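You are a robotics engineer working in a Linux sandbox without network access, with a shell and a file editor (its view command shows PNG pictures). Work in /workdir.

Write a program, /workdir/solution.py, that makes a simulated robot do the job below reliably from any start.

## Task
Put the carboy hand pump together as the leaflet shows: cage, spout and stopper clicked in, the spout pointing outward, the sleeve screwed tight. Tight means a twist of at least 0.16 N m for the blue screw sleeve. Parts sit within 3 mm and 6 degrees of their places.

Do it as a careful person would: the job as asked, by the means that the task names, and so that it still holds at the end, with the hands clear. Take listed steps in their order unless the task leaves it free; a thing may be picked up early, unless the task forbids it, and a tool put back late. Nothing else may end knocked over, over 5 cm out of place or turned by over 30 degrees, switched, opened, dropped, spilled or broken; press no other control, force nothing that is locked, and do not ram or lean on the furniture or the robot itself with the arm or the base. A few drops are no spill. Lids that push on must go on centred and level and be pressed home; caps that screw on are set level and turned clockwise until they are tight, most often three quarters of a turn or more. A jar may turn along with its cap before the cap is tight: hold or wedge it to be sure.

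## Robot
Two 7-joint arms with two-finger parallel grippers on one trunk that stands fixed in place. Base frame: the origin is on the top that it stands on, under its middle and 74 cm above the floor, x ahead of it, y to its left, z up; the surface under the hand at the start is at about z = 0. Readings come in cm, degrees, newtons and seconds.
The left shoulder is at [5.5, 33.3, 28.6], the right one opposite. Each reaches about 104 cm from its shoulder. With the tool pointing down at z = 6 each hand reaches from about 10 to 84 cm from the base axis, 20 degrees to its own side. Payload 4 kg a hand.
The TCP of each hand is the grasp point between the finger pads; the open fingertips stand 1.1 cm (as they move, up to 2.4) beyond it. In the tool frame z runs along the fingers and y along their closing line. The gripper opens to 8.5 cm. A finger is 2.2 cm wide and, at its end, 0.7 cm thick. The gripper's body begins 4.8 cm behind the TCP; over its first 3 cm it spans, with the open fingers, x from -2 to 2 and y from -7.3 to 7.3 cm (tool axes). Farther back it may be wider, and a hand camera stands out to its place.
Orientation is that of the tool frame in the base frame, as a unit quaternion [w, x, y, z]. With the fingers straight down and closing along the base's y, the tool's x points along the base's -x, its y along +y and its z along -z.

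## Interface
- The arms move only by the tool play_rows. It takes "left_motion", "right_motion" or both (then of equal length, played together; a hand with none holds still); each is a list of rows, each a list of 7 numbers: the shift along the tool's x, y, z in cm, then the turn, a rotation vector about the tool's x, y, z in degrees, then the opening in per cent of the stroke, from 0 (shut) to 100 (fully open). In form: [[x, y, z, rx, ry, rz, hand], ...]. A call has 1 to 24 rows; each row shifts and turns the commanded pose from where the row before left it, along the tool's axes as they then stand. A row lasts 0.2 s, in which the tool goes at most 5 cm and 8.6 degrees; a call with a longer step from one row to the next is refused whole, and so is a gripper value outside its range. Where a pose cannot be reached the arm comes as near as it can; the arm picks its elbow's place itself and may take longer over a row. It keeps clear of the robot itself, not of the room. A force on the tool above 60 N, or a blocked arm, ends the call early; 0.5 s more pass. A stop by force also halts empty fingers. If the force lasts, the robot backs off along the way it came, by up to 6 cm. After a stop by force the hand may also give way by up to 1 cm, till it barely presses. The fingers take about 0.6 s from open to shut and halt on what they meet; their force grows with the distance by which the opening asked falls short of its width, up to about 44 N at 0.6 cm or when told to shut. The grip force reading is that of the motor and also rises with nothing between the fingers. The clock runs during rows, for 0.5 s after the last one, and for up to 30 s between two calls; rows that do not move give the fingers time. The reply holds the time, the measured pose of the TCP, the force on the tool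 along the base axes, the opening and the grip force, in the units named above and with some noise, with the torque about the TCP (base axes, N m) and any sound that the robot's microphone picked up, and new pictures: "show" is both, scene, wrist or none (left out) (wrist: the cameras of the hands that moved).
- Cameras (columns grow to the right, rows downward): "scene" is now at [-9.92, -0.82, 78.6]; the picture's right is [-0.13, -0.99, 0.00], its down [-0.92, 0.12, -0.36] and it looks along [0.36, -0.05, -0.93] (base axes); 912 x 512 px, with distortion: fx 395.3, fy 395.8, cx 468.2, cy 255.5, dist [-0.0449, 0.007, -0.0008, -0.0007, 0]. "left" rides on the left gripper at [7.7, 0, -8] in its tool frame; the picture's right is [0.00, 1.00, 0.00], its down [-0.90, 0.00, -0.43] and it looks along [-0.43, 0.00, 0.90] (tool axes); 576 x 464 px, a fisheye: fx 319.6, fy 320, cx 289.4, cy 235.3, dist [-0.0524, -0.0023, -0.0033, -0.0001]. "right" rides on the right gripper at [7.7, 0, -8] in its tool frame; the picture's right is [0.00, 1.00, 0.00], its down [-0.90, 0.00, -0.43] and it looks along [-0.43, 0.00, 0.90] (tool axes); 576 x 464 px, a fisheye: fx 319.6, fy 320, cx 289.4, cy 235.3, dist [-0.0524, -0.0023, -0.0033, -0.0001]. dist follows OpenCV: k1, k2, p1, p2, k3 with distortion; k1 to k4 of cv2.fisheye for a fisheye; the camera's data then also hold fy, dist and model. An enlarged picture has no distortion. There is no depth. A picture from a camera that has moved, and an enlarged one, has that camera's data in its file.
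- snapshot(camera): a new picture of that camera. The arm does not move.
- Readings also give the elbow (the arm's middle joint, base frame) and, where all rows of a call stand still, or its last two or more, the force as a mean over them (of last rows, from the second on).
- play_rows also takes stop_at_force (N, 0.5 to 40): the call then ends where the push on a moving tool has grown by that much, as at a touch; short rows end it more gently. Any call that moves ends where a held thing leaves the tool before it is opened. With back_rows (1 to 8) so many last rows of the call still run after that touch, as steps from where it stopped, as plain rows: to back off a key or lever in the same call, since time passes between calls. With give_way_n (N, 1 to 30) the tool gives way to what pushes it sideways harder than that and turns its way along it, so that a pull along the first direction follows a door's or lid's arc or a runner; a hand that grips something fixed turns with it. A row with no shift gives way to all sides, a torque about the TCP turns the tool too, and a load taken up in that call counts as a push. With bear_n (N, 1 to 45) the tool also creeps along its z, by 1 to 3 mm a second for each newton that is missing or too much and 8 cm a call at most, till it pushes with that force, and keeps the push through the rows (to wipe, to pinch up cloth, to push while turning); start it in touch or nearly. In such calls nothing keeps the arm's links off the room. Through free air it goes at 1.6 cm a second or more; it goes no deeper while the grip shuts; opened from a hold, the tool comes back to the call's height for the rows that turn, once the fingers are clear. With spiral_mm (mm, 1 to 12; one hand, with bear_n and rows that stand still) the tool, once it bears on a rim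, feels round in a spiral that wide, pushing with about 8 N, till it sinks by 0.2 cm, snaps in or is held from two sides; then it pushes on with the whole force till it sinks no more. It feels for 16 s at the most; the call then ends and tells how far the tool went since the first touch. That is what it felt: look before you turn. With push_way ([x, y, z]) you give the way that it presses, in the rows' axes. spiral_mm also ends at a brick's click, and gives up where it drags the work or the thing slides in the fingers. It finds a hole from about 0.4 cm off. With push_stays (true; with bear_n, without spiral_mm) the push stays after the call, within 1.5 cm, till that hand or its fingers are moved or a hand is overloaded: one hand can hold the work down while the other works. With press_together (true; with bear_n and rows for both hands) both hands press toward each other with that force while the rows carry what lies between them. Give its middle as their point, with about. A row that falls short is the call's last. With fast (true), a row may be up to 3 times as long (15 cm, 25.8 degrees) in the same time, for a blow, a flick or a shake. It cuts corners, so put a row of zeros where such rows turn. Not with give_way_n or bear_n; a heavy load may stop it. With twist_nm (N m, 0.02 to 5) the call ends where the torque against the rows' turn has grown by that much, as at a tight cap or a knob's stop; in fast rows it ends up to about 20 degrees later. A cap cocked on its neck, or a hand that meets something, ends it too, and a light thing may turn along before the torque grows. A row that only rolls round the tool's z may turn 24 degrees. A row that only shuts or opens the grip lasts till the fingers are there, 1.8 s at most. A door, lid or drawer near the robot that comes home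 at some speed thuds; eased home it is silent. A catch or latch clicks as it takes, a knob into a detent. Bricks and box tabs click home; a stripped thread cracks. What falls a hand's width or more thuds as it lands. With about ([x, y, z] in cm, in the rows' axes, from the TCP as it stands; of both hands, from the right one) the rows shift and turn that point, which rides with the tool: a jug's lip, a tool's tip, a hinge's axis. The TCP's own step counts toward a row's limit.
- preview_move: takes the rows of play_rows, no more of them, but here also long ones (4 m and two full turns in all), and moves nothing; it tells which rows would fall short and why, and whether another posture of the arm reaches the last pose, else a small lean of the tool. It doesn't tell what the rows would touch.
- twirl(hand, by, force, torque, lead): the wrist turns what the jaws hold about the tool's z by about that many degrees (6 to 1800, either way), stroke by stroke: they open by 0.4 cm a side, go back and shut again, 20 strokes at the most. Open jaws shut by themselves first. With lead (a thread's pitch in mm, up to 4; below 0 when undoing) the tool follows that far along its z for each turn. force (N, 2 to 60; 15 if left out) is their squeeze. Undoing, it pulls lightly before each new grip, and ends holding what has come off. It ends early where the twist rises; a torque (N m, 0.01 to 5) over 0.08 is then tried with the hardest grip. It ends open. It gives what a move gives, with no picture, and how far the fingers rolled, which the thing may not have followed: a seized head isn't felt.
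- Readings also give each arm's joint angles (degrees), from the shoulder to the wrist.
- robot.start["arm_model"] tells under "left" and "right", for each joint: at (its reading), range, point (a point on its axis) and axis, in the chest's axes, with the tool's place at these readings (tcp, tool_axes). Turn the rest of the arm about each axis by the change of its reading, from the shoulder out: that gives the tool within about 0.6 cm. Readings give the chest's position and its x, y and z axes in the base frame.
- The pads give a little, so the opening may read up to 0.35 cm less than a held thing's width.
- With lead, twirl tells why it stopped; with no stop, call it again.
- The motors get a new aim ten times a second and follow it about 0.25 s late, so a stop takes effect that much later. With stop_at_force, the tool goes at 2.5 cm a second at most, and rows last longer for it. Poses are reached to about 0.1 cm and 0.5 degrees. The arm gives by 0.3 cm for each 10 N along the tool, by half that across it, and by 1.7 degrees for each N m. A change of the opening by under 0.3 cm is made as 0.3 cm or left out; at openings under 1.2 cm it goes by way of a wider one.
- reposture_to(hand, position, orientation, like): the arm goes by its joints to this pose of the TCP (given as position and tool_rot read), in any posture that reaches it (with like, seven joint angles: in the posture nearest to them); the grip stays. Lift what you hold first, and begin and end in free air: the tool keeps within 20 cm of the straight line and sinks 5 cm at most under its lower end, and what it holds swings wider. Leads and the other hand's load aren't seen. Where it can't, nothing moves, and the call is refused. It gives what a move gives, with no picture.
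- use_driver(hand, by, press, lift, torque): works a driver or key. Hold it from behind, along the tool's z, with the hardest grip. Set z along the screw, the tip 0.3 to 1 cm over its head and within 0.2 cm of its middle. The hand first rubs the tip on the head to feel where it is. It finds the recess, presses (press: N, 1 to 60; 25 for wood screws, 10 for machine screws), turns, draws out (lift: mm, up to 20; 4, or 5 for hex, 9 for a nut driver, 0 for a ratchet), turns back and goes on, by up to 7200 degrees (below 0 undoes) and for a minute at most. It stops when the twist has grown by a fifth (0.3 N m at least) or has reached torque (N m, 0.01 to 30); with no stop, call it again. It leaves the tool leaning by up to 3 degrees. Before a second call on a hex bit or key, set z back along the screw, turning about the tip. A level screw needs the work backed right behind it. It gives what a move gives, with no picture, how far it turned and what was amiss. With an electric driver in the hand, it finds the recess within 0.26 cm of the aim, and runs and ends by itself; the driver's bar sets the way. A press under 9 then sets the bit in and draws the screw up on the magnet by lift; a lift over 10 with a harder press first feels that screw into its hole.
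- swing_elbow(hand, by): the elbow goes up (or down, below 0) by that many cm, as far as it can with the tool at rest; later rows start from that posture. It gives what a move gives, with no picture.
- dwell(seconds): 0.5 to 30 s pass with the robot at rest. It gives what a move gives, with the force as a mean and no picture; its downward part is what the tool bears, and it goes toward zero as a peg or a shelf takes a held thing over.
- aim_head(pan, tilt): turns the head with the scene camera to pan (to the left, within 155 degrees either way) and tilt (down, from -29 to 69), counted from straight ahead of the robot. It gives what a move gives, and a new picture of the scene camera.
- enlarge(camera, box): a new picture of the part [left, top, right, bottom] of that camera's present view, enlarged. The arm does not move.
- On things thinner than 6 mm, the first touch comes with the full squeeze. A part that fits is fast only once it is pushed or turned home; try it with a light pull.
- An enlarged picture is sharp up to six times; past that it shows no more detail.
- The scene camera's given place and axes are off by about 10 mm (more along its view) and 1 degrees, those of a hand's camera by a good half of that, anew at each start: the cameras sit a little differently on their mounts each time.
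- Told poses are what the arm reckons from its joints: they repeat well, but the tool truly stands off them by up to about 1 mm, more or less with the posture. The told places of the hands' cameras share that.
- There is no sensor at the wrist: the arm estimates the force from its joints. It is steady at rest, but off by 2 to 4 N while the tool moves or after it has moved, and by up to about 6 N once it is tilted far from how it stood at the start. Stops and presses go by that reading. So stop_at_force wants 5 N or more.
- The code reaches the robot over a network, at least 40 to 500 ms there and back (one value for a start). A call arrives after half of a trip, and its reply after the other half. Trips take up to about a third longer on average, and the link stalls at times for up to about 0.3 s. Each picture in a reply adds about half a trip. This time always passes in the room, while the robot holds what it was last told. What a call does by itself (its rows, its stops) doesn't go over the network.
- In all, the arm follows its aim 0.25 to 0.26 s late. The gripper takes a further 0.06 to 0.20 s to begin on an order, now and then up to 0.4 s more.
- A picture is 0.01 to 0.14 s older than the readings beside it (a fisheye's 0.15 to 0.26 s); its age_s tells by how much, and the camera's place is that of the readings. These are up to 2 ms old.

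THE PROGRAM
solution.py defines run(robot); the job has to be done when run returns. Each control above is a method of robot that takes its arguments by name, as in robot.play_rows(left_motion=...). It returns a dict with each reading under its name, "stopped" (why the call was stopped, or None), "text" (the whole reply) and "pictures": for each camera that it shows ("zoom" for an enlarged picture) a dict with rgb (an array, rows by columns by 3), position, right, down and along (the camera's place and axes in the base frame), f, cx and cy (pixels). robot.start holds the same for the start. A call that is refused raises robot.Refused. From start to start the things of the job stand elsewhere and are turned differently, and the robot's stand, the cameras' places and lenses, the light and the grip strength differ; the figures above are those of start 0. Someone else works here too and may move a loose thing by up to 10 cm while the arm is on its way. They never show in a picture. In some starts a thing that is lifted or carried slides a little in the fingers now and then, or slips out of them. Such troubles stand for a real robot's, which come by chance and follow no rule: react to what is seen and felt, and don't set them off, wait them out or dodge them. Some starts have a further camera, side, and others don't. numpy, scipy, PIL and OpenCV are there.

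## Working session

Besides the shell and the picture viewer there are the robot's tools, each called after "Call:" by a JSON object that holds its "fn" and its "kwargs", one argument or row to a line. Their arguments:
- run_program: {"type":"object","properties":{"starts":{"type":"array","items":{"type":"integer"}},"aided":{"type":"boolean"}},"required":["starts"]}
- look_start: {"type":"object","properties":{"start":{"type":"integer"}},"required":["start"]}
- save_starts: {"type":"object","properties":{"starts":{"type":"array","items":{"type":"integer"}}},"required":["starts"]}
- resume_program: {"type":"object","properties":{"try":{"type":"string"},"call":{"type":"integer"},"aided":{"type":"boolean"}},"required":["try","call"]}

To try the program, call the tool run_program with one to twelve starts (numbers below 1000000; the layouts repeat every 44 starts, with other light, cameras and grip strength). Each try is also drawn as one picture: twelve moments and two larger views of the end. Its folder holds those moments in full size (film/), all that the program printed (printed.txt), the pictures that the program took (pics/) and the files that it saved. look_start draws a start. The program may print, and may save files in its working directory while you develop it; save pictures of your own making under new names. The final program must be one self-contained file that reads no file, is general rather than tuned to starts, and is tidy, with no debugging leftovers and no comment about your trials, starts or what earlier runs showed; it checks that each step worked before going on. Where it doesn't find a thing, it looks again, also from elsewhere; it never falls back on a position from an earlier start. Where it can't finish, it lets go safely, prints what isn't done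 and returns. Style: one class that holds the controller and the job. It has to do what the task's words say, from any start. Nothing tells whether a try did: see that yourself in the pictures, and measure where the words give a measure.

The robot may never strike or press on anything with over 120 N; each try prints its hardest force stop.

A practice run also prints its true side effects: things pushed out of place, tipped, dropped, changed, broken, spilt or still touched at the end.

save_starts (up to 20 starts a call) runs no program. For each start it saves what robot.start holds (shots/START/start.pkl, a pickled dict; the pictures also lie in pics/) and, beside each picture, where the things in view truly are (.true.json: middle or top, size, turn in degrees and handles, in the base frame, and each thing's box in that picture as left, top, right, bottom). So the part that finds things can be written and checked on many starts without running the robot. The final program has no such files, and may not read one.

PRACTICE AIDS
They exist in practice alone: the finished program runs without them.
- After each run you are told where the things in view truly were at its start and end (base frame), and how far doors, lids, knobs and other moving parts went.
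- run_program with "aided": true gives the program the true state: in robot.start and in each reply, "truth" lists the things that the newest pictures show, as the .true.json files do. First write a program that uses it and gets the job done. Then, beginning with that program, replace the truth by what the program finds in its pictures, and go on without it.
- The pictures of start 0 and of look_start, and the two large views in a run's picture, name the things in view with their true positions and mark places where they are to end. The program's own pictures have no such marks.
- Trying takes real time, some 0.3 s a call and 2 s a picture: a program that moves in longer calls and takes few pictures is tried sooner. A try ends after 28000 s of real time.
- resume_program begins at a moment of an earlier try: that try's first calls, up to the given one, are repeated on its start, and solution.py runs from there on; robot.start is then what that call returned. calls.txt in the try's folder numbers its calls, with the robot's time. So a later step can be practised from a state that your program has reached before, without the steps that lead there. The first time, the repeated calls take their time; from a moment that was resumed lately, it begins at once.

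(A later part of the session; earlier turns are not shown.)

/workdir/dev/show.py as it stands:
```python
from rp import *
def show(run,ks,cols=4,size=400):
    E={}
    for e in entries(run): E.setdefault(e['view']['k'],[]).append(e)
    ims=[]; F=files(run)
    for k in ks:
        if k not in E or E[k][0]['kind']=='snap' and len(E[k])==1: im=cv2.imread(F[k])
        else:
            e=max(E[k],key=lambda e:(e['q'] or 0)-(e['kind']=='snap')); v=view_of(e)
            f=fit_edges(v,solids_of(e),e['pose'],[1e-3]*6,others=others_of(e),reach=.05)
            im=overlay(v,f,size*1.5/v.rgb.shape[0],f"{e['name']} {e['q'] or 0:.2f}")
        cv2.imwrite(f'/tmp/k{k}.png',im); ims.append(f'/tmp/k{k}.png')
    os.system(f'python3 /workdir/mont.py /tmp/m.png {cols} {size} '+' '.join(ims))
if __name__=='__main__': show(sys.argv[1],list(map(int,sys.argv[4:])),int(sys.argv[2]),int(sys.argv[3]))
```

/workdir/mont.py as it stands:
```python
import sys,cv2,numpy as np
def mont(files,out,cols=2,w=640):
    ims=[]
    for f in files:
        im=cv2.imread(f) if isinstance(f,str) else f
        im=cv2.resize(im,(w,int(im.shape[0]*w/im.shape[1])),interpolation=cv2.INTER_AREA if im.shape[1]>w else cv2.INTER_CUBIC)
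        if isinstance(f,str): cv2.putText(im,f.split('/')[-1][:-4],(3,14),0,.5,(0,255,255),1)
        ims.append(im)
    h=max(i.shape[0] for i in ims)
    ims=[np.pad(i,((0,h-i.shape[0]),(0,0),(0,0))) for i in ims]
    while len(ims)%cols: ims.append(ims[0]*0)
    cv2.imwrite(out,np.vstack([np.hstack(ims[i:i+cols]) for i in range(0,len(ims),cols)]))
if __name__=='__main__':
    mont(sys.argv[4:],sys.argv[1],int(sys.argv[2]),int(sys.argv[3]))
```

```bash
cd /workdir && cat dev/dbg.py
```

```text
# ---- development wrapper ----
import sys,pickle,traceback,zlib,base64,time as _time
np.set_printoptions(precision=2,suppress=True,linewidth=220)
_H={'valve':2,'cage':2.6,'bellows':4.6,'top':3.7,'sleeve':5.3,'stopper':2}
LIMIT=7500; TRIES=8
class Debug(PumpFitter):
    def persist(s,what,action,tries): return super().persist(what,action,min(tries,TRIES))
    def __init__(s,robot):
        s.t0=_time.time(); s.truth={}; s.wall={}; s.n=0; s.log=[]; s.lines=open('log.txt','w'); s.note(robot.start); super().__init__(robot)
    def say(s,*a):
        print(f'[{s.n}]',*a,file=s.lines,flush=True)
    def note(s,r):
        for t in r.get('truth',[]): s.truth[t['name'].split()[-1] if 'tray' not in t['name'] else t['name']]=t
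    def true(s,k):
        t=s.truth.get(k)
        if t is None: return None
        c=np.array(t['centre'],float)
        if k=='body': return shift(c[0],c[1],0)@spin(z=t['yaw'])@shift(-.415)
        if k=='spout': return shift(c[0],c[1],t['foot_top_z'][0])@spin(z=t['yaw'])@shift(-3.15)
        return shift(*c)@spin(z=t['yaw'])@spin(x=-t['tilt'])@shift(z=-_H[k]/2)
    def err(s,k,pose):
        T=s.true(k)
        if T is None: return ''
        if k in _H: return f"err {carry(pose,[0,0,_H[k]/2])-s.truth[k]['centre']} tilt {lean_of(pose):.0f}/{s.truth[k]['tilt']}"
        return f'err {difference(T,pose)[[0,1,2,5]]}'
    def call(s,control,**a):
        s.n+=1; t=_time.time()
        if t-s.t0>LIMIT: raise RuntimeError('dev time limit')
        try: r=super().call(control,**a)
        except Setback as e: s.say('REFUSED',e,a.get('like'),a.get('hand') and s.joints(a['hand'])); raise
        w=s.wall.setdefault(control,[0,0]); w[0]+=1; w[1]+=_time.time()-t
        s.note(r)
        extra=[l[:110] for l in r['text'].split('\n') if l.startswith(('heard','stopped')) and 'changed by as much' not in l]
        if extra: s.say(control,{k:v for k,v in a.items() if 'motion' not in k and k!='push_way'},extra)
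        return r
    def view(s,hand,picture):
        v=super().view(hand,picture); v.n=s.n; v.k=s.k=getattr(s,'k',-1)+1; return v
    def keep(s,kind,name,view,pose,fit):
        s.log.append(dict(kind=kind,name=name,n=view.n,pose=pose,view={k:v for k,v in vars(view).items() if k not in('rgb','valid','maps')},gain=s.gains[view.hand],truth=s.true(name),fitted=dict(s.fitted),stand=s.stand,held={h:l and (l.name,s.tcp(h)@l.pose) for h,l in s.held.items()},q=fit and fit.quality))
    def snapshot(s,hand):
        v=super().snapshot(hand); s.keep('snap','body',v,None,None); s.log[-1]['all']=dict(s.truth); return v
    def recognise(s,view,name,guesses,reach):
        f=super().recognise(view,name,guesses,reach)
        if f: s.say(f'see#{view.k}',view.hand[0],name,len(guesses),f.pose[:3,3],f'yaw {yaw_of(f.pose):.0f} lean {lean_of(f.pose):.0f} q {f.quality:.2f} share {f.share:.2f} sc {f.score:.1f}',s.err(name,f.pose))
        elif len(guesses)==1: s.say(f'unseen#{view.k}',name)
        s.keep('see',name,view,f.pose if f else guesses[0],f)
        return f
    def find_furniture(s,views):
        super().find_furniture(views)
        s.say('leaflet',None if s.leaflet is None else (s.leaflet[:2,3],round(yaw_of(s.leaflet))),'trays',[(t[:2,3],round(yaw_of(t))) for t in s.trays],[(t['centre'][:2],t['yaw']) for k,t in s.truth.items() if 'tray' in k or k=='leaflet'])
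    def calibrate(s,hand):
        super().calibrate(hand); s.say('mount',hand,s.mount[hand],s.err('body',s.poses['body']))
    def route(s,hand,goal):
        t=_time.process_time(); p=super().route(hand,goal)
        s.say('route',hand,forward(s.arms[hand],goal)[0][:3,3],np.round(goal).astype(int),p and len(p),f'{_time.process_time()-t:.1f}s')
        return p
    def plan(s,name,options,reluctance=1):
        t=_time.process_time(); p=super().plan(name,options,reluctance)
        s.say('PLAN',name,len(options),p and (p.hand,f'cost {p.cost:.1f} pitch {180-lean_of(p.option.grip.pose):.0f}',p.option.grip.pose[:3,3],None if p.body is None else difference(s.poses['body'],p.body)[[0,1,5]],p.hold and p.hold.index),f'{_time.process_time()-t:.1f}s')
        return p
    def pick(s,name,way):
        s.say('PICK',name,way.hand,f'open {way.opening:.1f} pitch {180-lean_of(way.grip.pose):.0f} lean {180-lean_of(way.stance.pose):.0f}'); super().pick(name,way)
    def put_down(s,hand,goal):
        r=super().put_down(hand,goal)
        if r: s.say('PUT',goal[:3,3],round(lean_of(goal)))
        return r
    def move_pump(s,goal):
        super().move_pump(goal); s.say('MOVED',difference(goal,s.poses['body']))
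    def fit_held(s,view,name,pose):
        f=super().fit_held(view,name,pose); I=inverse(view.tcp)
        s.say(f'held#{view.k}',name,f'w {view.width}',f and (difference(I@pose,I@f.pose),f'q {f.quality:.2f}',s.err(name,f.pose)))
        s.keep('held',name,view,f.pose if f else pose,f); s.log[-1]['prior']=pose
        return f
    def glide(s,hand,target,step=2.,**o):
        r=super().glide(hand,target,step,**o); d=difference(target,s.tcp(hand))
        if r or norm(d[:3])>.25 or step<.3: s.say('glide',hand,'STOP' if r else '','off',d[:3],'F',s.force(hand),'w',s.width(hand))
        return r
    def bear_down(s,hand,force,*a,**o):
        z=s.tcp(hand)[:3,3]; r=super().bear_down(hand,force,*a,**o); s.say('bear',hand,force,o,'moved',s.tcp(hand)[:3,3]-z,'F',s.force(hand),'other',s.force(OTHER[hand])); return r
    def inspect(s,hand,name):
        r=super().inspect(hand,name); t=s.truth.get(name); b=s.true('body')
        if hasattr(r,'view'): s.keep('seat',name,r.view,r.pose,r)
        s.say(f'SEAT#{s.k}',name,r.error,f'q {r.quality:.2f} share {r.share:.2f}',t and ('true',carry(inverse(b),t['centre']),t['tilt'],'yaw',wrap(t['yaw']-s.truth['body']['yaw']),'bodytilt',s.truth['body']['tilt'])); return r
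    def run_sleeve(s):
        r=super().run_sleeve(); s.say('RUN',r,s.fitted['sleeve'][2,3],s.truth.get('sleeve',{}).get('centre')); return r
    def play(s,hand,steps,**o):
        r=super().play(hand,steps,**o)
        if getattr(s,'winding',0) and len(steps)==1 and steps[0][5]>1: s.winding.append((round(float(steps[0][5])),round(float(s.force(OTHER[hand])@s.poses['body'][:3,1]),1),s.state[hand+'_wrist_torque'][2],s.state[OTHER[hand]+'_wrist_torque'][2]))
        return r
    def wind_up(s,hand):
        s.winding=[0]; r=super().wind_up(hand); s.say('WIND',r,s.winding[1:]); s.winding=0; return r
    def checkpoint(s):
        d={k:v for k,v in vars(s).items() if k not in('robot','t0','state','log','lines','wall','arms')}
        d['lens']={h:Record(**{k:(v.shape if k=='rgb' else v) for k,v in vars(l).items() if k not in('valid','maps')}) for h,l in s.lens.items()}
        pickle.dump(d,open(f'state_{s.n}.pkl','wb'))
    def step(s,name):
        s.say('STEP',name); s.checkpoint(); super().step(name)
    def get_ready(s):
        if not RESUME: super().get_ready()
    def free_hands(s):
        s.say('SETBACK'); super().free_hands()
import builtins
def run(robot):
    t0=_time.time(); c0=_time.process_time()
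    if RESUME:
        st=pickle.loads(zlib.decompress(base64.b64decode(RESUME))); robot.start.setdefault('arm_model',st.pop('arm_model'))
    d=globals().get('Trial',Debug)(robot)
    if RESUME:
        vars(d).update(st); d.k=-1; d.note(robot.start)
        for l in d.lens.values(): l.rgb=np.zeros(l.rgb,np.float32)
    def pr(*a):
        builtins.print(f'[{d.n}]',*a); d.say('PRINT',*a)
        if sys.exc_info()[0] not in(None,Setback): d.say(traceback.format_exc()[-900:])
    globals()['print']=lambda *a,**k: builtins.print(*a,**k) if k else pr(*a)
    try: d.work()
    except Exception: print(traceback.format_exc()[-900:])
    d.say('WALL',{k:(n,round(t)) for k,(n,t) in d.wall.items()},'total',round(_time.time()-t0),'cpu',round(_time.process_time()-c0))
    pickle.dump(d.log,open('log.pkl','wb'))
```

```bash
cd /workdir && sed -n 330,584p src/e_class.py
```

```text
        reply = self.call('enlarge', camera=hand, box=[*(middle - half).tolist(), *(middle + half).tolist()])
        return self.view(hand, reply['pictures']['zoom'])

    def screens(self, name, eye, place):
        """The solids of whatever may hide a part at this place from eye."""
        things = [(self.tcp(hand) @ load.pose, load.name) for hand, load in self.held.items() if load]
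        near = [each for each in self.poses
                if each != name and cdist(np.linspace(place, eye, 16)[1:], self.surface(each)).min() < 3]
        near += [each for each in self.fitted if each != name and 'body' in near]
        things += [(self.pose_of(each), each) for each in near]
        solids = [solid for pose, each in things for solid in placed(pose, SHAPES[each])]
        return solids + self.fixtures() if name in ('spout', 'stopper') else solids

    def hidden(self, name, tcp, width):
        """The share of a part that other things or the fingers hide from the camera of a hand in this pose."""
        points, eye, (low, high) = self.surface(name)[::3], carry(tcp, CAMERA), gripper_boxes(width)
        return np.mean(behind_solids(points, eye, self.screens(name, eye, points.mean(0)))
                       | behind_boxes(carry(inverse(tcp), points), CAMERA, low[:8], high[:8]))

    def recognise(self, view, name, guesses, reach):
        """The best fit of the part near one of the guessed poses; None if the view does not show it.

        After a setback a part may well be upside down, and one that fits badly is also tried as propped on something.
        """
        solids, maps, middle = self.solids(name), colour_maps(view, 4), MIDDLES[name]
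        others = self.screens(name, view.eye[:3, 3], carry(guesses[0], middle))
        blind = .5 * np.float32(finger_mask(view, 4) | (silhouette(view, others, 4) > 0))
        evidence = [np.maximum(image, blind) for image in maps[PARTS[name].colour]]
        if name == 'body' and self.fitted:
            evidence = [np.max([image, *evidence, *maps['red'], *maps['pale']], 0) for image in maps['white']]

        def match(pose, distance):
            return match_colour(view, evidence, solids, pose, distance)

        def fit_from(pose, _, share, propped=False):
            turn = 10 if name in ('body', 'spout') or abs(pose[2, 2]) < .99 else .1
            lift = .05 if name in ('body', 'spout') else .12
            slack = [1, 1, lift, .2, .2, turn] if view.hand in self.calibrated else [1, 1, 1, 2, 2, turn]
            fit = fit_edges(view, solids, pose, [2, 2, 2, 20, 20, 20] if propped else slack, others=others)
            if name == 'bellows' and 45 < lean_of(pose) < 135:
                fit.quality += RIB_ALLOWANCE
            odds = .65 if propped else 1 if lean_of(pose) < 135 else 1.05 if self.setbacks else .65
            fit.share, fit.merit = share, fit.score * (1 + max(share, 0)) * odds
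            return fit

        def best_pose():
            return max(fits, key=lambda fit: fit.merit).pose

        matches = sorted((match(guess, reach) for guess in guesses), key=lambda each: -each[1])
        if len(guesses) == 1:
            fits = [fit_from(*match(matches[0][0], 1)), fit_from(guesses[0], *match(guesses[0], .2)[1:])]
        else:
            leans, floor = [round(lean_of(each[0]) / 10) for each in matches], self.floor(guesses[0] @ shift(*middle))
            matches = [match(raised(pose, self.floor(pose @ shift(*middle)) - floor), 1)
                       for rank, (pose, *_) in enumerate(matches) if rank < 4 or leans.index(leans[rank]) == rank]
            fits = [fit_from(*each) for each in matches if each[2] > .15]
            if fits and (name == 'body' or lean_of(best_pose()) > 10):
                fits.append(fit_from(*match(turned_about(best_pose(), middle, z=180), 1)))
            if fits and lean_of(best_pose()) > 10 and name != 'spout':
                fits.append(fit_from(*match(self.guesses(name, carry(best_pose(), middle))[0], .2)))
        if self.setbacks and name != 'body' and 0 < max((fit.quality for fit in fits if fit.share > .2), default=0) < .75:
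            ends = [turned_about(best_pose(), middle, z=turn) for turn in ((0,) if name == 'spout' else (0, 180))]
            tilted = [fit_from(*match(raised(turned_about(pose, middle, x, y), .5), 1), propped=True)
                      for pose in ends for x, y in product((0, 14, -14), repeat=2)]
            fits += [fit for fit in tilted if -.6 < self.surface(name, fit.pose)[:, 2].min() < 1.6]
        return best_fit(fit for fit in fits if fit.quality > (.5 if fit.share > .15 else .72))

    def guesses(self, name, place):
        """All the ways in which the part may rest with its middle at this place."""
        spot = shift(place[0], place[1])
        return [raised(spot @ rest, self.floor(spot)) for rest in resting_poses(name)]

    def look_at(self, hand, name, unsure=False):
        """Looks at a part where it was last seen and notes its pose; tells how far off that is."""
        pose, points = self.poses[name], self.surface(name)
        middle = carry(pose, MIDDLES[name])
        view = self.zoom(hand, points[norm(points[:, :2] - middle[:2], axis=1) < 7], 1.5)
        fit = self.recognise(view, name, [pose], 3.5)
        if unsure or fit is None or fit.quality < .72:
            guesses = self.guesses(name, middle)
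            fit = best_fit([fit, self.recognise(view, name, guesses, 5.5),
                            lean_of(pose) > 10 and self.recognise(view, name, guesses[:1], .5)])
        if fit:
            self.note_pose(name, fit.pose)
        elif self.hidden(name, self.tcp(hand), self.width(hand)) < .6:
            del self.poses[name]
            self.search([self.snapshot(hand)], [name])
        if name not in self.poses:
            raise Setback(f'the {name} is not where it was')
        return difference(pose, self.poses[name])

    def face(self, name):
        """Takes a hand to where it has a close and clear view of a part; gives that hand, if one gets there."""
        middle = shift(*self.surface(name).mean(0))
        poses = [middle @ tool(heading, 15) @ shift(-1, 0, -10) for heading in range(0, 360, 30)]
        hidden = [self.hidden(name, pose, STROKE) for pose in poses]
        poses = [pose for pose, share in zip(poses, hidden) if share < min(hidden) + .15]
        for some in poses[self.setbacks % 3::3] if self.setbacks > 1 else [], poses:
            choice = self.handiest(some, STROKE, least=1.5)
            if choice:
                hand, stance = choice
                self.park(OTHER[hand])
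                self.travel(hand, stance.joints, stance.pose)
                self.set_jaws(hand, STROKE)
                return hand
        return None

    def note_pose(self, name, pose):
        """Notes where a part is. The spout, unless it is turned aside in its stand, tells where that is."""
        if name == 'spout' and lean_of(pose) < 10:
            step = difference(pose if self.stand is None else self.stand, pose)
            self.stand = pose if abs(step[5]) < 12 or norm(step[:2]) > 2 else self.stand
        if name == 'stopper' and lean_of(pose) < 10 and self.stand is not None:
            step = difference(pose, self.stand @ STOPPER_RING)
            pose = raised(pose, step[2]) if norm(step[:2]) < .8 else pose
        self.poses[name] = pose

    def find_furniture(self, views):
        """Finds the leaflet and the trays, and where the table is bare."""
        def evidence(images, height):
            return from_above(views, [2 * image - 1 for image in images], height)

        wood = [view.maps['wood'] for view in views]
        paper = [view.maps['neutral'] * ramp(view.maps['light'] / np.median(view.maps['light'][tone > .5]), 1.05, 1.3)
                 if (tone > .5).any() else tone for view, tone in zip(views, wood)]
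        across, depth, beside = np.arange(-20, 20.5), 3 * LEAFLET_SLOPE, evidence(wood, 3)
        pose, score = match_outline(
            [(from_above(views, wood, 0), grid([-1, -2], across)), (-beside, grid(depth, across)),
             (evidence(paper, 1), grid(LEAFLET_SLOPE, across)), (beside, grid(depth + np.arange(-1, 3), [22, 23])),
             (beside, grid(depth + np.arange(-1, 3), [-22, -23]))], range(0, 360, 3))
        self.leaflet = pose if score > .55 else self.leaflet
        if self.leaflet is not None:
            board = grid(0, np.linspace(-21.5, 21.5, 12), np.linspace(.3, 27, 8))
            board = carry(self.leaflet, board + board[:, 2:] * [LEAFLET_SLOPE, 0, 0])
            for view in views:
                cv2.fillConvexPoly(view.valid, cv2.convexHull(np.int32(project(view, board))), 0)
        inner, outer, self.trays = -evidence(wood, .8), evidence(wood, .8), []
        top = np.uint8(evidence(wood, 0) > .3)
        for _ in range(2):
            pose, score = match_outline(
                [(inner, np.vstack([frame_points(TRAY[0] - band, TRAY[1] - band) for band in (.5, 1.5)])),
                 (outer, np.vstack([frame_points(TRAY[0] + band, TRAY[1] + band) for band in (.5, 1.5)]))],
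                range(0, 180, 2))
            if score > .4:
                self.trays.append(pose)
                within = (abs(carry(inverse(pose), TABLE)[..., :2]) < TRAY).all(2)
                inner[within], top[within] = -1, 1
        top = cv2.morphologyEx(top, cv2.MORPH_OPEN, np.ones((7, 7), np.uint8))
        self.top = cv2.morphologyEx(top, cv2.MORPH_CLOSE, np.ones((25, 25), np.uint8))

    def on_table(self, place):
        cell = np.int32(2 * (place[:2] - TABLE[0, 0, :2]))
        return (cell >= 0).all() and (cell < self.top.shape).all() and self.top[tuple(cell)]

    def patches(self, view, colour):
        """The patches of this colour that the view shows on the table, beside the pump: their places and sizes."""
        found = []
        for image in view.maps[colour]:
            mask = cv2.morphologyEx(np.uint8(image > .5), cv2.MORPH_CLOSE, np.ones((3, 3), np.uint8))
            count, labels, boxes, middles = cv2.connectedComponentsWithStats(mask)
            for label in range(1, count):
                place = on_level(view, middles[label], 1.5 if colour == 'red' else 3.5)
                scale = norm(place - view.eye[:3, 3]) / view.focal[0]
                area, size = boxes[label, 4] * scale ** 2, boxes[label, 2:4].max() * scale
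                if not (.7 if colour == 'red' else 3) < area < 130 or size > 18 or not self.on_table(place):
                    continue
                if 'body' in self.poses and cdist(np.linspace(place, view.eye[:3, 3], 90), self.surface('body')).min() < .5:
                    continue
                patch = labels == label
                near, far = (cv2.dilate(np.uint8(patch), np.ones((span, span), np.uint8)) for span in (3, 7))
                grey = view.maps['light'] * view.maps['neutral']
                stands_out = colour != 'white' or grey[patch].mean() > 1.22 * np.percentile(grey[far > near], 70)
                if stands_out and view.valid[patch].mean() > .6 and area > size * .6 * (colour == 'white'):
                    found.append(Record(view=view, place=place, size=size))
        return found

    def search(self, views, names):
        """Looks for these parts among the coloured patches of the views, and notes those that it finds."""
        for colour in ('blue', 'pale', 'white', 'red'):
            wanted, found = [name for name in names if PARTS[name].colour == colour], []
            seen = [self.surface(name) for name in self.poses if PARTS[name].colour == colour]
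            for patch in sorted((patch for view in views if wanted for patch in self.patches(view, colour)),
                                key=lambda patch: norm(patch.place - patch.view.eye[:3, 3]) - patch.size):
                if any(norm(each - patch.place, axis=1).min() < min(2.2, 14 - patch.size) for each in seen):
                    continue
                close = self.zoom(patch.view.hand, patch.place[None], patch.size / 2 + 3)
                for name in wanted:
                    fit = self.recognise(close, name, self.guesses(name, patch.place), 7)
                    if fit and fit.quality > .62 and fit.share > .3 and self.on_table(fit.pose[:3, 3]):
                        found.append((fit, name))
                        seen.append(self.surface(name, fit.pose))
            for fit, name in sorted(found, key=lambda entry: -entry[0].quality * (1 + entry[0].share)):
                points = self.surface(name, fit.pose)
                if name not in self.poses and all(cdist(points, self.surface(each)).min(1).mean() > 1
                                                  for each in self.poses):
                    self.note_pose(name, fit.pose)

    def go_and_look(self, hand, x, y, height=36):
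        """Takes a hand to an overview with its camera aimed about at (x, y) and gives its picture."""
        poses = [shift(x, y, height) @ tool(heading) @ shift(6) for heading in range(0, 360, 15)]
        joints, strain = postures(self.arms[hand], poses)
        strain += np.array([abs(wrap(heading)) / 45 for heading in range(0, 360, 15)])[:, None]
        row, column = np.unravel_index(strain.argmin(), strain.shape)
        if not np.isfinite(strain[row, column]):
            raise Setback(f'the {hand} hand cannot look there')
        self.travel(hand, joints[row, column], poses[row])
        return self.snapshot(hand)

    def survey(self, names):
        """Finds the furniture and these parts, from more places if need be."""
        for name in names:
            self.poses.pop(name, None)
        views = []
        for hand in sorted(OTHER, key=lambda hand: self.side(hand) * self.tcp(hand)[1, 3]):
            views.append(self.go_and_look(hand, 34, self.side(hand) * 19))
        self.find_furniture(views)
        self.search(views, names)
        for hand, x, y in (('right', 60, -8), ('left', 60, 12), ('right', 36, -40), ('left', 36, 40),
                           ('right', 28, -2), ('left', 28, 2), ('right', 60, -35), ('left', 60, 35)):
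            missing = [name for name in names if name not in self.poses]
            if not missing and self.leaflet is not None:
                return
            try:
                self.park(OTHER[hand])
                views.append(self.go_and_look(hand, x, y))
            except Setback:
                continue
            self.find_furniture(views)
            self.search(views[-1:], missing)

    def calibrate(self, hand):
        """Works out how the hand's camera truly sits, from several views of the body."""
        self.park(OTHER[hand])
        fits, headings, agreed = [], [], False
        obstacles = np.r_[self.obstacles(), self.parked(OTHER[hand])]
        for distance, pitch, aside in ((22, 0, 7), (13, 0, -5), (11, 0, 0), (12, -30, 0), (12, 25, 0)):
            options = [heading for heading in range(0, 360, 15)
                       if len(headings) != 2 or abs(wrap(heading - headings[1])) > 110]
            middle = shift(*self.poses['body'][:2, 3], 4)
            stance = self.stance(hand, [middle @ tool(heading, pitch) @ shift(0, aside, -distance)
                                        for heading in options], [STROKE], obstacles, 1, least=1.5)
            if stance is None:
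                continue
            headings.append(options[stance.index])
            self.travel(hand, stance.joints, stance.pose)
            guesses = [self.poses['body']] if fits else self.guesses('body', middle[:3, 3])
            fit = self.recognise(self.zoom(hand, self.surface('body'), 2.5), 'body', guesses, 5)
            if fit and fit.quality > .65:
                fits.append(fit_edges(fit.view, self.pump(), fit.pose, [1, 1, 1, 2, 2, 5], reach=.15))
                self.mount[hand], self.poses['body'], agreed = adjust_mount(fits, self.poses['body'])
        if len(fits) < 3 or not agreed:
            self.mount[hand] = np.zeros(6)
            raise Setback('the views of the body do not agree')
        self.calibrated.add(hand)
```

```bash
cd /workdir && cat runs/032_start34/printed.txt | head -20; grep -n STEP runs/032_start34/log.txt; W=170 ./lg 032_start34 370 500
```

```text
[457] spout: it does not click in
[495] spout: it does not click in
[524] spout: the steadying hand missed its hold
[536] spout: the body has moved
[548] spout: the body has moved
[601] spout: it does not click in
[644] spout: it does not click in
[687] spout: it does not click in
[702] Not done: spout, stopper.
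45:[85] STEP valve
59:[111] STEP cage
84:[153] STEP bellows
99:[182] STEP top
113:[209] STEP sleeve
174:[354] STEP spout
230:[467] STEP spout
251:[505] STEP spout
263:[528] STEP spout
271:[542] STEP spout
278:[554] STEP spout
304:[611] STEP spout
324:[654] STEP spout
[370] glide left STOP off [0.03 0.01 0.01] F [-1.9 0.2 0.1] w 5.9
[373] see#99 l body 1 [28.48 -3.87 0.01] yaw -100 lean 0 q 0.72 share 0.86 sc 51.7 
[373] see#99 l body 24 [28.48 -3.87 0.01] yaw -100 lean 0 q 0.72 share 0.76 sc 51.8 
[373] MOVED [0.16 0.03 0.03 0.08 -0.12 -0.1]
[373] PLAN spout 30 ('right', 'cost 2.9 pitch 15', ([0.52, 0. , 6.74]), None, 4) 0.0s
[373] PICK spout right open 2.5 pitch 15 lean 15
[381] see#100 r spout 1 [22.18 -33.43 0.52] yaw -3 lean 0 q 0.91 share 0.60 sc 19.6 
[391] see#102 r body 1 [28.48 -3.85 0.06] yaw -100 lean 0 q 0.83 share 0.81 sc 36.1 
[396] see#103 l body 1 [28.47 -3.92 0.08] yaw -100 lean 0 q 0.80 share 0.69 sc 44.6 
[401] see#104 r body 1 [27.89 -3.86 0.1] yaw -107 lean 0 q 0.82 share 0.63 sc 68.1 
[405] glide right off [-0.01 0.03 -0.03] F [0.9 -0.3 2.6] w 1.19
[406] glide right STOP off [0.1 -0.01 1.16] F [-1.1 -1. 2.9] w 1.19
[407] bear right 12 {} moved [0. -0.01 -0.02] F [-2.2 -3.4 13.4] other [0.6 0.8 3.]
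[408] bear right 18 {} moved [0.01 0.02 0.] F [-3.1 -5. 18.1] other [0.1 3.6 1.4]
[409] bear right 24 {} moved [0.01 -0.01 -0.01] F [-3.6 -4.6 22.5] other [1.3 3.2 1.6]
[410] bear right 30 {} moved [0.03 -0.01 -0.02] F [-2.8 -3.3 28.2] other [1.4 3.5 2.]
[411] bear right 36 {} moved [0. -0.08 -0.06] F [-3.6 -6.8 35.4] other [1.5 4. 2.3]
[412] glide right off [0. 0.09 -1.01] F [0.6 -1.9 7.2] w 1.19
[414] glide right off [-0.13 0.03 -0.23] F [0.3 0.1 -1.7] w 2.16
[418] see#106 r body 1 [27.9 -3.83 0.13] yaw -107 lean 0 q 0.73 share 0.53 sc 63.4 
[419] SEAT#107 spout [0. -0.05 0.25 0.91 1.14 0.56] q 0.19 share 0.02 None
[426] see#108 r body 1 [27.91 -3.78 0.12] yaw -106 lean 0 q 0.58 share 0.50 sc 54.6 
[426] see#108 r body 24 [27.88 -3.77 0.] yaw -106 lean 0 q 0.59 share 0.48 sc 56.7 
[427] SEAT#109 spout [-0.02 -0.01 0.6 0.32 -0.88 -4.46] q 0.21 share 0.41 None
[427] PLAN spout 120 ('right', 'cost 0.8 pitch 0', ([1.2 , 0. , 10.87]), None, 4) 0.5s
[434] see#110 l body 1 [27.84 -3.94 0.07] yaw -106 lean 0 q 0.78 share 0.69 sc 43.3 
[441] see#111 r body 1 [27.33 -3.72 0.11] yaw -113 lean 0 q 0.63 share 0.28 sc 32.7 
[441] see#111 r body 24 [27.32 -3.7 0.05] yaw -113 lean 0 q 0.62 share 0.28 sc 30.3 
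[444] glide right off [-0. 0.02 -0.05] F [0.2 1. 2.3] w 0.0
[445] glide right off [0.01 0.03 -0.02] F [0.2 0.1 1.5] w 0.0
[446] bear right 12 {} moved [0.04 0.03 -1.13] F [-1.1 0. 2.] other [-0.1 1.2 2.]
[447] bear right 18 {} moved [-0.03 -0.01 -1.71] F [0.7 -0.4 3.5] other [-0.1 1.3 2.]
[448] bear right 24 {} moved [-0.01 -0.03 -2.15] F [1.1 0.2 2.5] other [-0.1 1.3 2.1]
[449] bear right 30 {} moved [0.03 -0.01 -0.66] F [-1.5 -6.4 29.9] other [0.2 0.4 3.1]
[450] bear right 36 {} moved [0. 0. -0.02] F [-2.1 -7.3 35.1] other [0.2 1. 4.4]
[451] bear right 42 {} moved [0. -0.01 -0.03] F [-2.4 -8.1 40.5] other [0.1 1.5 6.]
[452] bear right 45 {} moved [0.01 0.01 -0.02] F [-3. -9.1 45.1] other [0.2 2.1 7.2]
[453] glide right off [0.03 0.05 -1.28] F [-1. -1.5 10.5] w 0.0
[457] PRINT spout: it does not click in
[457] SETBACK
[467] STEP spout
[467] PLAN spout 120 ('right', 'cost 0.8 pitch 0', ([1.2 , 0. , 10.87]), None, 4) 0.5s
[472] see#112 l body 1 [27.4 -3.73 0.08] yaw -113 lean 0 q 0.75 share 0.68 sc 42.1 
[479] see#113 r body 1 [26.95 -3.62 0.12] yaw -118 lean 0 q 0.64 share 0.33 sc 35.6 
[479] see#113 r body 24 [26.94 -3.6 0.05] yaw -118 lean 0 q 0.65 share 0.36 sc 37.8 
[482] glide right off [0.02 -0.09 0.02] F [1.1 -0.6 1.8] w 0.0
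[483] glide right off [0.02 -0.07 0.09] F [0.3 -1.3 3.2] w 0.0
[484] bear right 12 {} moved [-0.04 -0.06 -0.97] F [-0.4 1.6 3.] other [0. 2. 0.7]
[485] bear right 18 {} moved [0.02 0.05 -1.64] F [0.1 -0.4 2.7] other [0.1 1.9 0.5]
[486] bear right 24 {} moved [0. 0.01 -2.2] F [0.2 1. 2.9] other [0. 1.9 0.6]
[487] bear right 30 {} moved [0.01 -0.05 -0.9] F [-2.2 -1.7 28.8] other [-0.4 0.3 4.4]
[488] bear right 36 {} moved [0.01 -0.01 -0.03] F [-3.5 -3.8 35.1] other [-0.6 0.9 5.8]
[489] bear right 42 {} moved [0.02 -0.03 -0.05] F [-3.5 -3.2 42.1] other [-0.6 1. 7.7]
[490] bear right 45 {} moved [-0.02 0.02 -0.02] F [-1.9 -4.8 45.2] other [-0.5 2.1 9.]
[491] glide right off [-0.01 -0.01 -1.22] F [-2.3 -1.7 12.3] w 0.0
[492] glide right off [0. 0.07 -0.33] F [0.3 0. -0.4] w 0.0
[495] PRINT spout: it does not click in
[495] SETBACK
```

```bash
cd /workdir && W=170 ./lg 032_start34 0 90 'route|see#' ; W=170 ./lg 032_start34 381 406 'xxxx'; cd dev && python3 show.py 032_start34 3 460 103 104 105 106 107 109
```

```text
[8] leaflet (([46., -15.]), 3) trays [(([27.5, 18.]), 170), (([24.5, -28.]), 178)] []
[31] mount left [-0.07 0.01 -0.43 0.45 0.19 0.77] 
[49] mount right [-0.67 -0.01 0.04 0.64 -0.06 -0.34] 
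[56] leaflet (([45.5, -15.5]), 3) trays [(([27., 18.]), 168), (([24., -29.]), 178)] []
[85] STEP valve
[85] PLAN valve 30 ('left', 'cost 0.9 pitch 15', ([-0.14, 0. , 3.85]), None, None) 0.4s
[85] PICK valve left open 2.5 pitch 15 lean 15
[381] see#100 r spout 1 [22.18 -33.43 0.52] yaw -3 lean 0 q 0.91 share 0.60 sc 19.6 
[386] held#101 spout w 1.19 (([-0.55, 0. , 2.19, -0.05, -0.24, 0.25]), 'q 0.46', '')
[386] route right [27.41 -9.76 18.18] [37 4 0 131 -19 35 59] 2 0.1s
[391] see#102 r body 1 [28.48 -3.85 0.06] yaw -100 lean 0 q 0.83 share 0.81 sc 36.1 
[392] route left [31.16 4.98 10.79] [18 32 0 125 -58 45 -34] 2 0.1s
[396] see#103 l body 1 [28.47 -3.92 0.08] yaw -100 lean 0 q 0.80 share 0.69 sc 44.6 
[401] see#104 r body 1 [27.89 -3.86 0.1] yaw -107 lean 0 q 0.82 share 0.63 sc 68.1 
[403] held#105 spout w 1.19 (([0.44, 0.02, 0.04, -0.07, -0.06, 0.17]), 'q 0.60', '')
[405] glide right off [-0.01 0.03 -0.03] F [0.9 -0.3 2.6] w 1.19
[406] glide right STOP off [0.1 -0.01 1.16] F [-1.1 -1. 2.9] w 1.19
```

View /tmp/m.png

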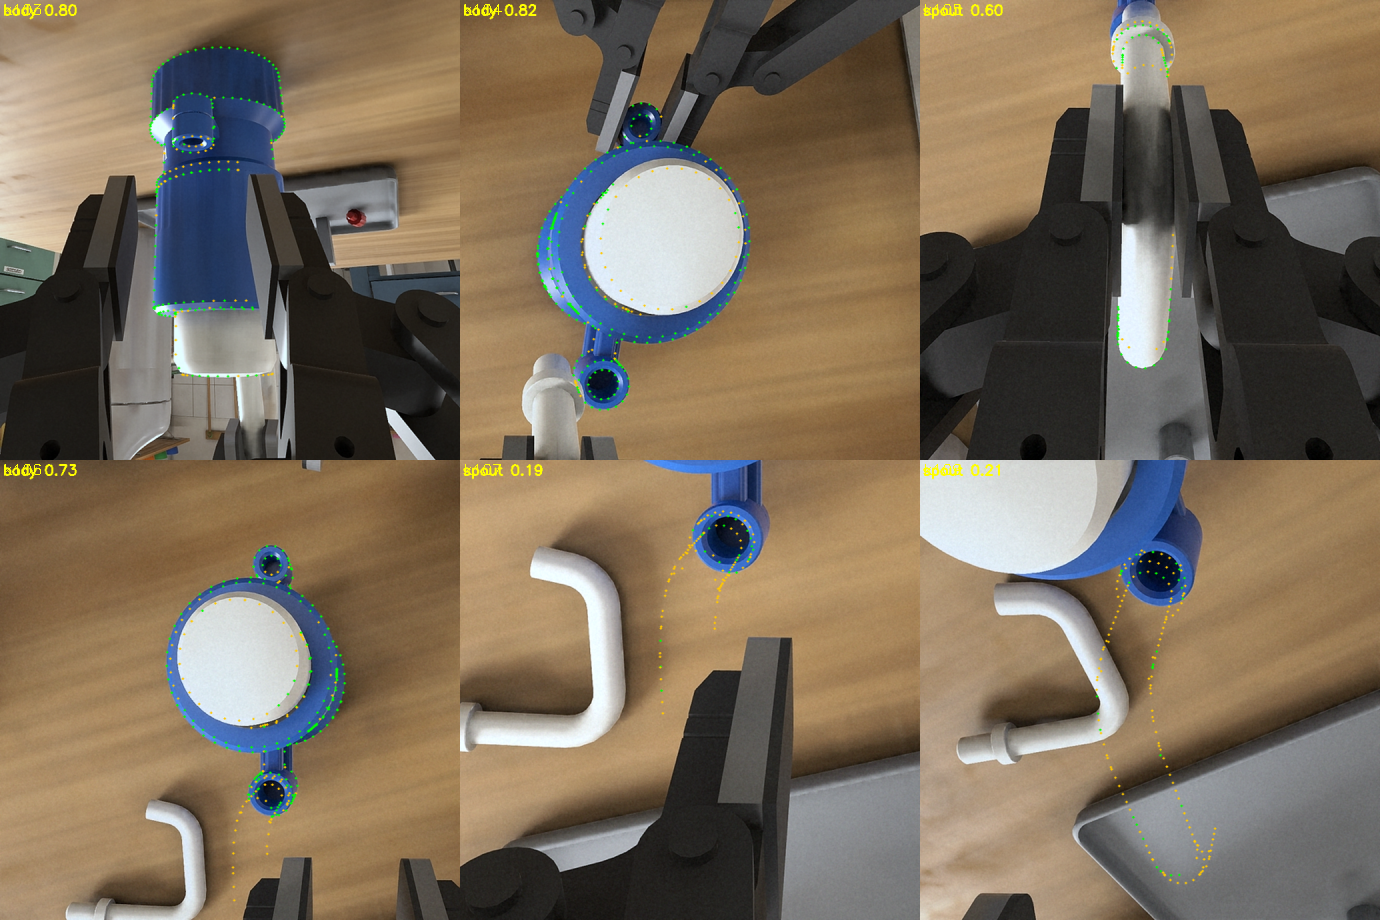

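```bash
cd /workdir && cat src/b_parts.py; cd dev && cat show.py; python3 show.py 032_start34 2 700 101 105
```

```text
SPOUT_SOCKET, VENT_SOCKET = 5.44, -4.87
SHAPES = {
    'body': [lathe([(3.42, 0), (3.42, 2.75), (2.68, 3.3), (2.68, 5.25), (3.02, 5.65), (3.02, 6.0), (2.62, 6.0),
                    (2.62, 7.3)], [(2.33, 6.0, 7.3)],
                   [(3.42, 0), (3.42, 2.75), (3.02, 5.65), (3.02, 6.0), (2.61, 7.3), (2.33, 7.22)]),
             lathe([(1.07, 6.0), (1.07, 6.8)], [(.4, 6.0, 6.8)], [(1.07, 6.8), (.4, 6.7)]),
             lathe([(1.05, 3.45), (1.05, 6.2)], [(.62, 4.4, 6.2)], [(1.05, 3.45), (1.04, 6.2), (.62, 6.1)],
                   shift(SPOUT_SOCKET)),
             lathe([(.8, 3.75), (.8, 5.6)], [(.4, 4.7, 5.6)], [(.8, 3.75), (.79, 5.6), (.4, 5.5)], shift(VENT_SOCKET)),
             *tube(.5, [(2.6, 4.7), (4.5, 4.7)]), *tube(.48, [(-2.6, 4.1), (-4.2, 4.1)])],
    'valve': [lathe([(.37, 0), (.37, .7), (.94, .7), (.94, 1.03), (.6, 1.03), (.6, 1.9), (.5, 2.0)])],
    'cage': [lathe([(1.5, 0), (1.5, 2.6)], [(1.08, 0, 2.3)], [(1.5, 0), (1.5, 2.5), (1.4, 2.6), (1.08, 0)])],
    'bellows': [lathe([(2.2, 0), (2.26, .06), (2.26, 4.36), (2.2, 4.6)], [(1.49, 0, 4.6), (1.72, 4.33, 4.6)],
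                      [(2.26, .06), (2.2, 4.6), (1.72, 4.6), (1.49, 4.3)])],
    'top': [lathe([(1.35, 0), (1.49, .2), (1.49, .8), (2.36, .8), (2.46, .9), (2.46, 1.18), (2.06, 1.18), (2.06, 3.25),
                   (1.8, 3.7)], rims=[(1.35, 0), (2.46, .92), (2.44, 1.18), (2.06, 1.18), (1.79, 3.7)])],
    'sleeve': [lathe([(3.0, 0), (3.0, 5.08), (2.8, 5.3)], [(2.7, 0, 4.9), (2.11, 4.9, 5.3)],
                     [(3.0, 0), (3.0, 5.08), (2.8, 5.3), (2.7, 0), (2.11, 5.3)])],
    'spout': [lathe([(.5, 0), (.6, .1), (.6, 1.8), (.9, 1.8), (.9, 2.4), (.6, 2.4)],
                    rims=[(.5, 0), (.6, 1.8), (.9, 1.8), (.9, 2.4), (.6, 2.4)]),
              *tube(.6, [(0, 2.4), (0, 5.9), (.2, 6.7), (.75, 7.28), (1.55, 7.5), (5.25, 7.17), (5.95, 6.85),
                         (6.38, 6.25), (6.68, 4.6)])],
    'stopper': [lathe([(.37, 0), (.37, .8), (.8, .8), (.8, 1.92), (.73, 2.0)], rims=[(.37, 0), (.8, .8), (.73, 1.98)])],
}
SPOUT_ARCH = shift(3.4, 0, 7.33) @ spin(y=95)
STOPPER_RING = shift(-6.06, 0, .1)
SPOUT_STAND = [lathe([(1, -.1), (1, 1.75)]), lathe([(.77, -.2), (.77, .8)], pose=STOPPER_RING),
               *(lathe([(.68, -.1), (.68, 4.5)], pose=shift(6.65, y)) for y in (-.45, .45))]


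def part(colour, tilts, width=0., heights=(), seat=(0, 0), entry=0., slack=.3, clicks=False):
    """How a part looks and rests, where it is gripped, its seat (x, z) on the body and how far it goes in."""
    return Record(colour=colour, rests=[spin(*tilt) if np.ndim(tilt) else spin(y=tilt) for tilt in tilts],
                  width=width, heights=heights, seat=shift(seat[0], 0, seat[1]), entry=entry, slack=slack, clicks=clicks)


PARTS = {
    'body': part('blue', [0]),
    'valve': part('red', [0, 180, 51, 109], 1.2, (1.15, 1.4), (0, 6.1), .7),
    'cage': part('white', [0, 180, 90], 3.0, (1.55, 1.8), (0, 6.0), 2.1, .4, True),
    'bellows': part('pale', [0, 90], 4.5, (3.0, 2.6), (0, 6.0), 2.6),
    'top': part('white', [0, 180, 100, 40], 4.1, (1.7, 2.2), (0, 9.82), .8),
    'sleeve': part('blue', [0, 180, 90], 6.0, (2.6, 3.2), (0, 6.97), 6.6),
    'spout': part('white', [0, (93, 0), (-93, 0)], 1.2, (4.4, 3.6, 2.8), (SPOUT_SOCKET, 4.4), 1.8, 1., True),
    'stopper': part('red', [0, 180, 90], 1.6, (1.05, 1.3), (VENT_SOCKET, 4.8), .8, .45, True),
}
WAISTS = {'valve': {1.2: (1.5, 1.8), 1.88: (.87,)}, 'cage': {3.0: (1.3, .6, 2)}, 'bellows': {4.5: (2.3, 1.2, 3.4)},
          'top': {4.1: (2, 2.7), 4.92: (1,), 2.98: (.3,)}, 'sleeve': {6.0: (2.5, 1.2, 3.8)},
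          'stopper': {1.6: (1.5, 1.15)}}
ORDER = list(PARTS)[1:]
OTHER = {'left': 'right', 'right': 'left'}
STROKE = 8.5
CAMERA = 7.7, 0, -8
TRAY_FLOOR = .4
TRAY = 12, 9
LEAFLET_SLOPE = .51
RIB_ALLOWANCE = .14
SLEEVE_HOME = 6.0
THREAD_PITCH = .3
TIGHTENING_STROKE = 32
TIGHT_PUSH = 4.5
PRESS_POINTS = {'cage': (0, 0, 2.6), 'spout': (1.2, 0, 8.1), 'stopper': (0, 0, 2)}


from rp import *
def show(run,ks,cols=4,size=400):
    E={}
    for e in entries(run): E.setdefault(e['view']['k'],[]).append(e)
    ims=[]; F=files(run)
    for k in ks:
        if k not in E or E[k][0]['kind']=='snap' and len(E[k])==1: im=cv2.imread(F[k])
        else:
            e=max(E[k],key=lambda e:(e['q'] or 0)-(e['kind']=='snap')); v=view_of(e)
            f=fit_edges(v,solids_of(e),e['pose'],[1e-3]*6,others=others_of(e),reach=.05)
            im=overlay(v,f,size*1.5/v.rgb.shape[0],f"{e['name']} {e['q'] or 0:.2f}")
        cv2.imwrite(f'/tmp/k{k}.png',im); ims.append(f'/tmp/k{k}.png')
    os.system(f'python3 /workdir/mont.py /tmp/m.png {cols} {size} '+' '.join(ims))
if __name__=='__main__': show(sys.argv[1],list(map(int,sys.argv[4:])),int(sys.argv[2]),int(sys.argv[3]))
```

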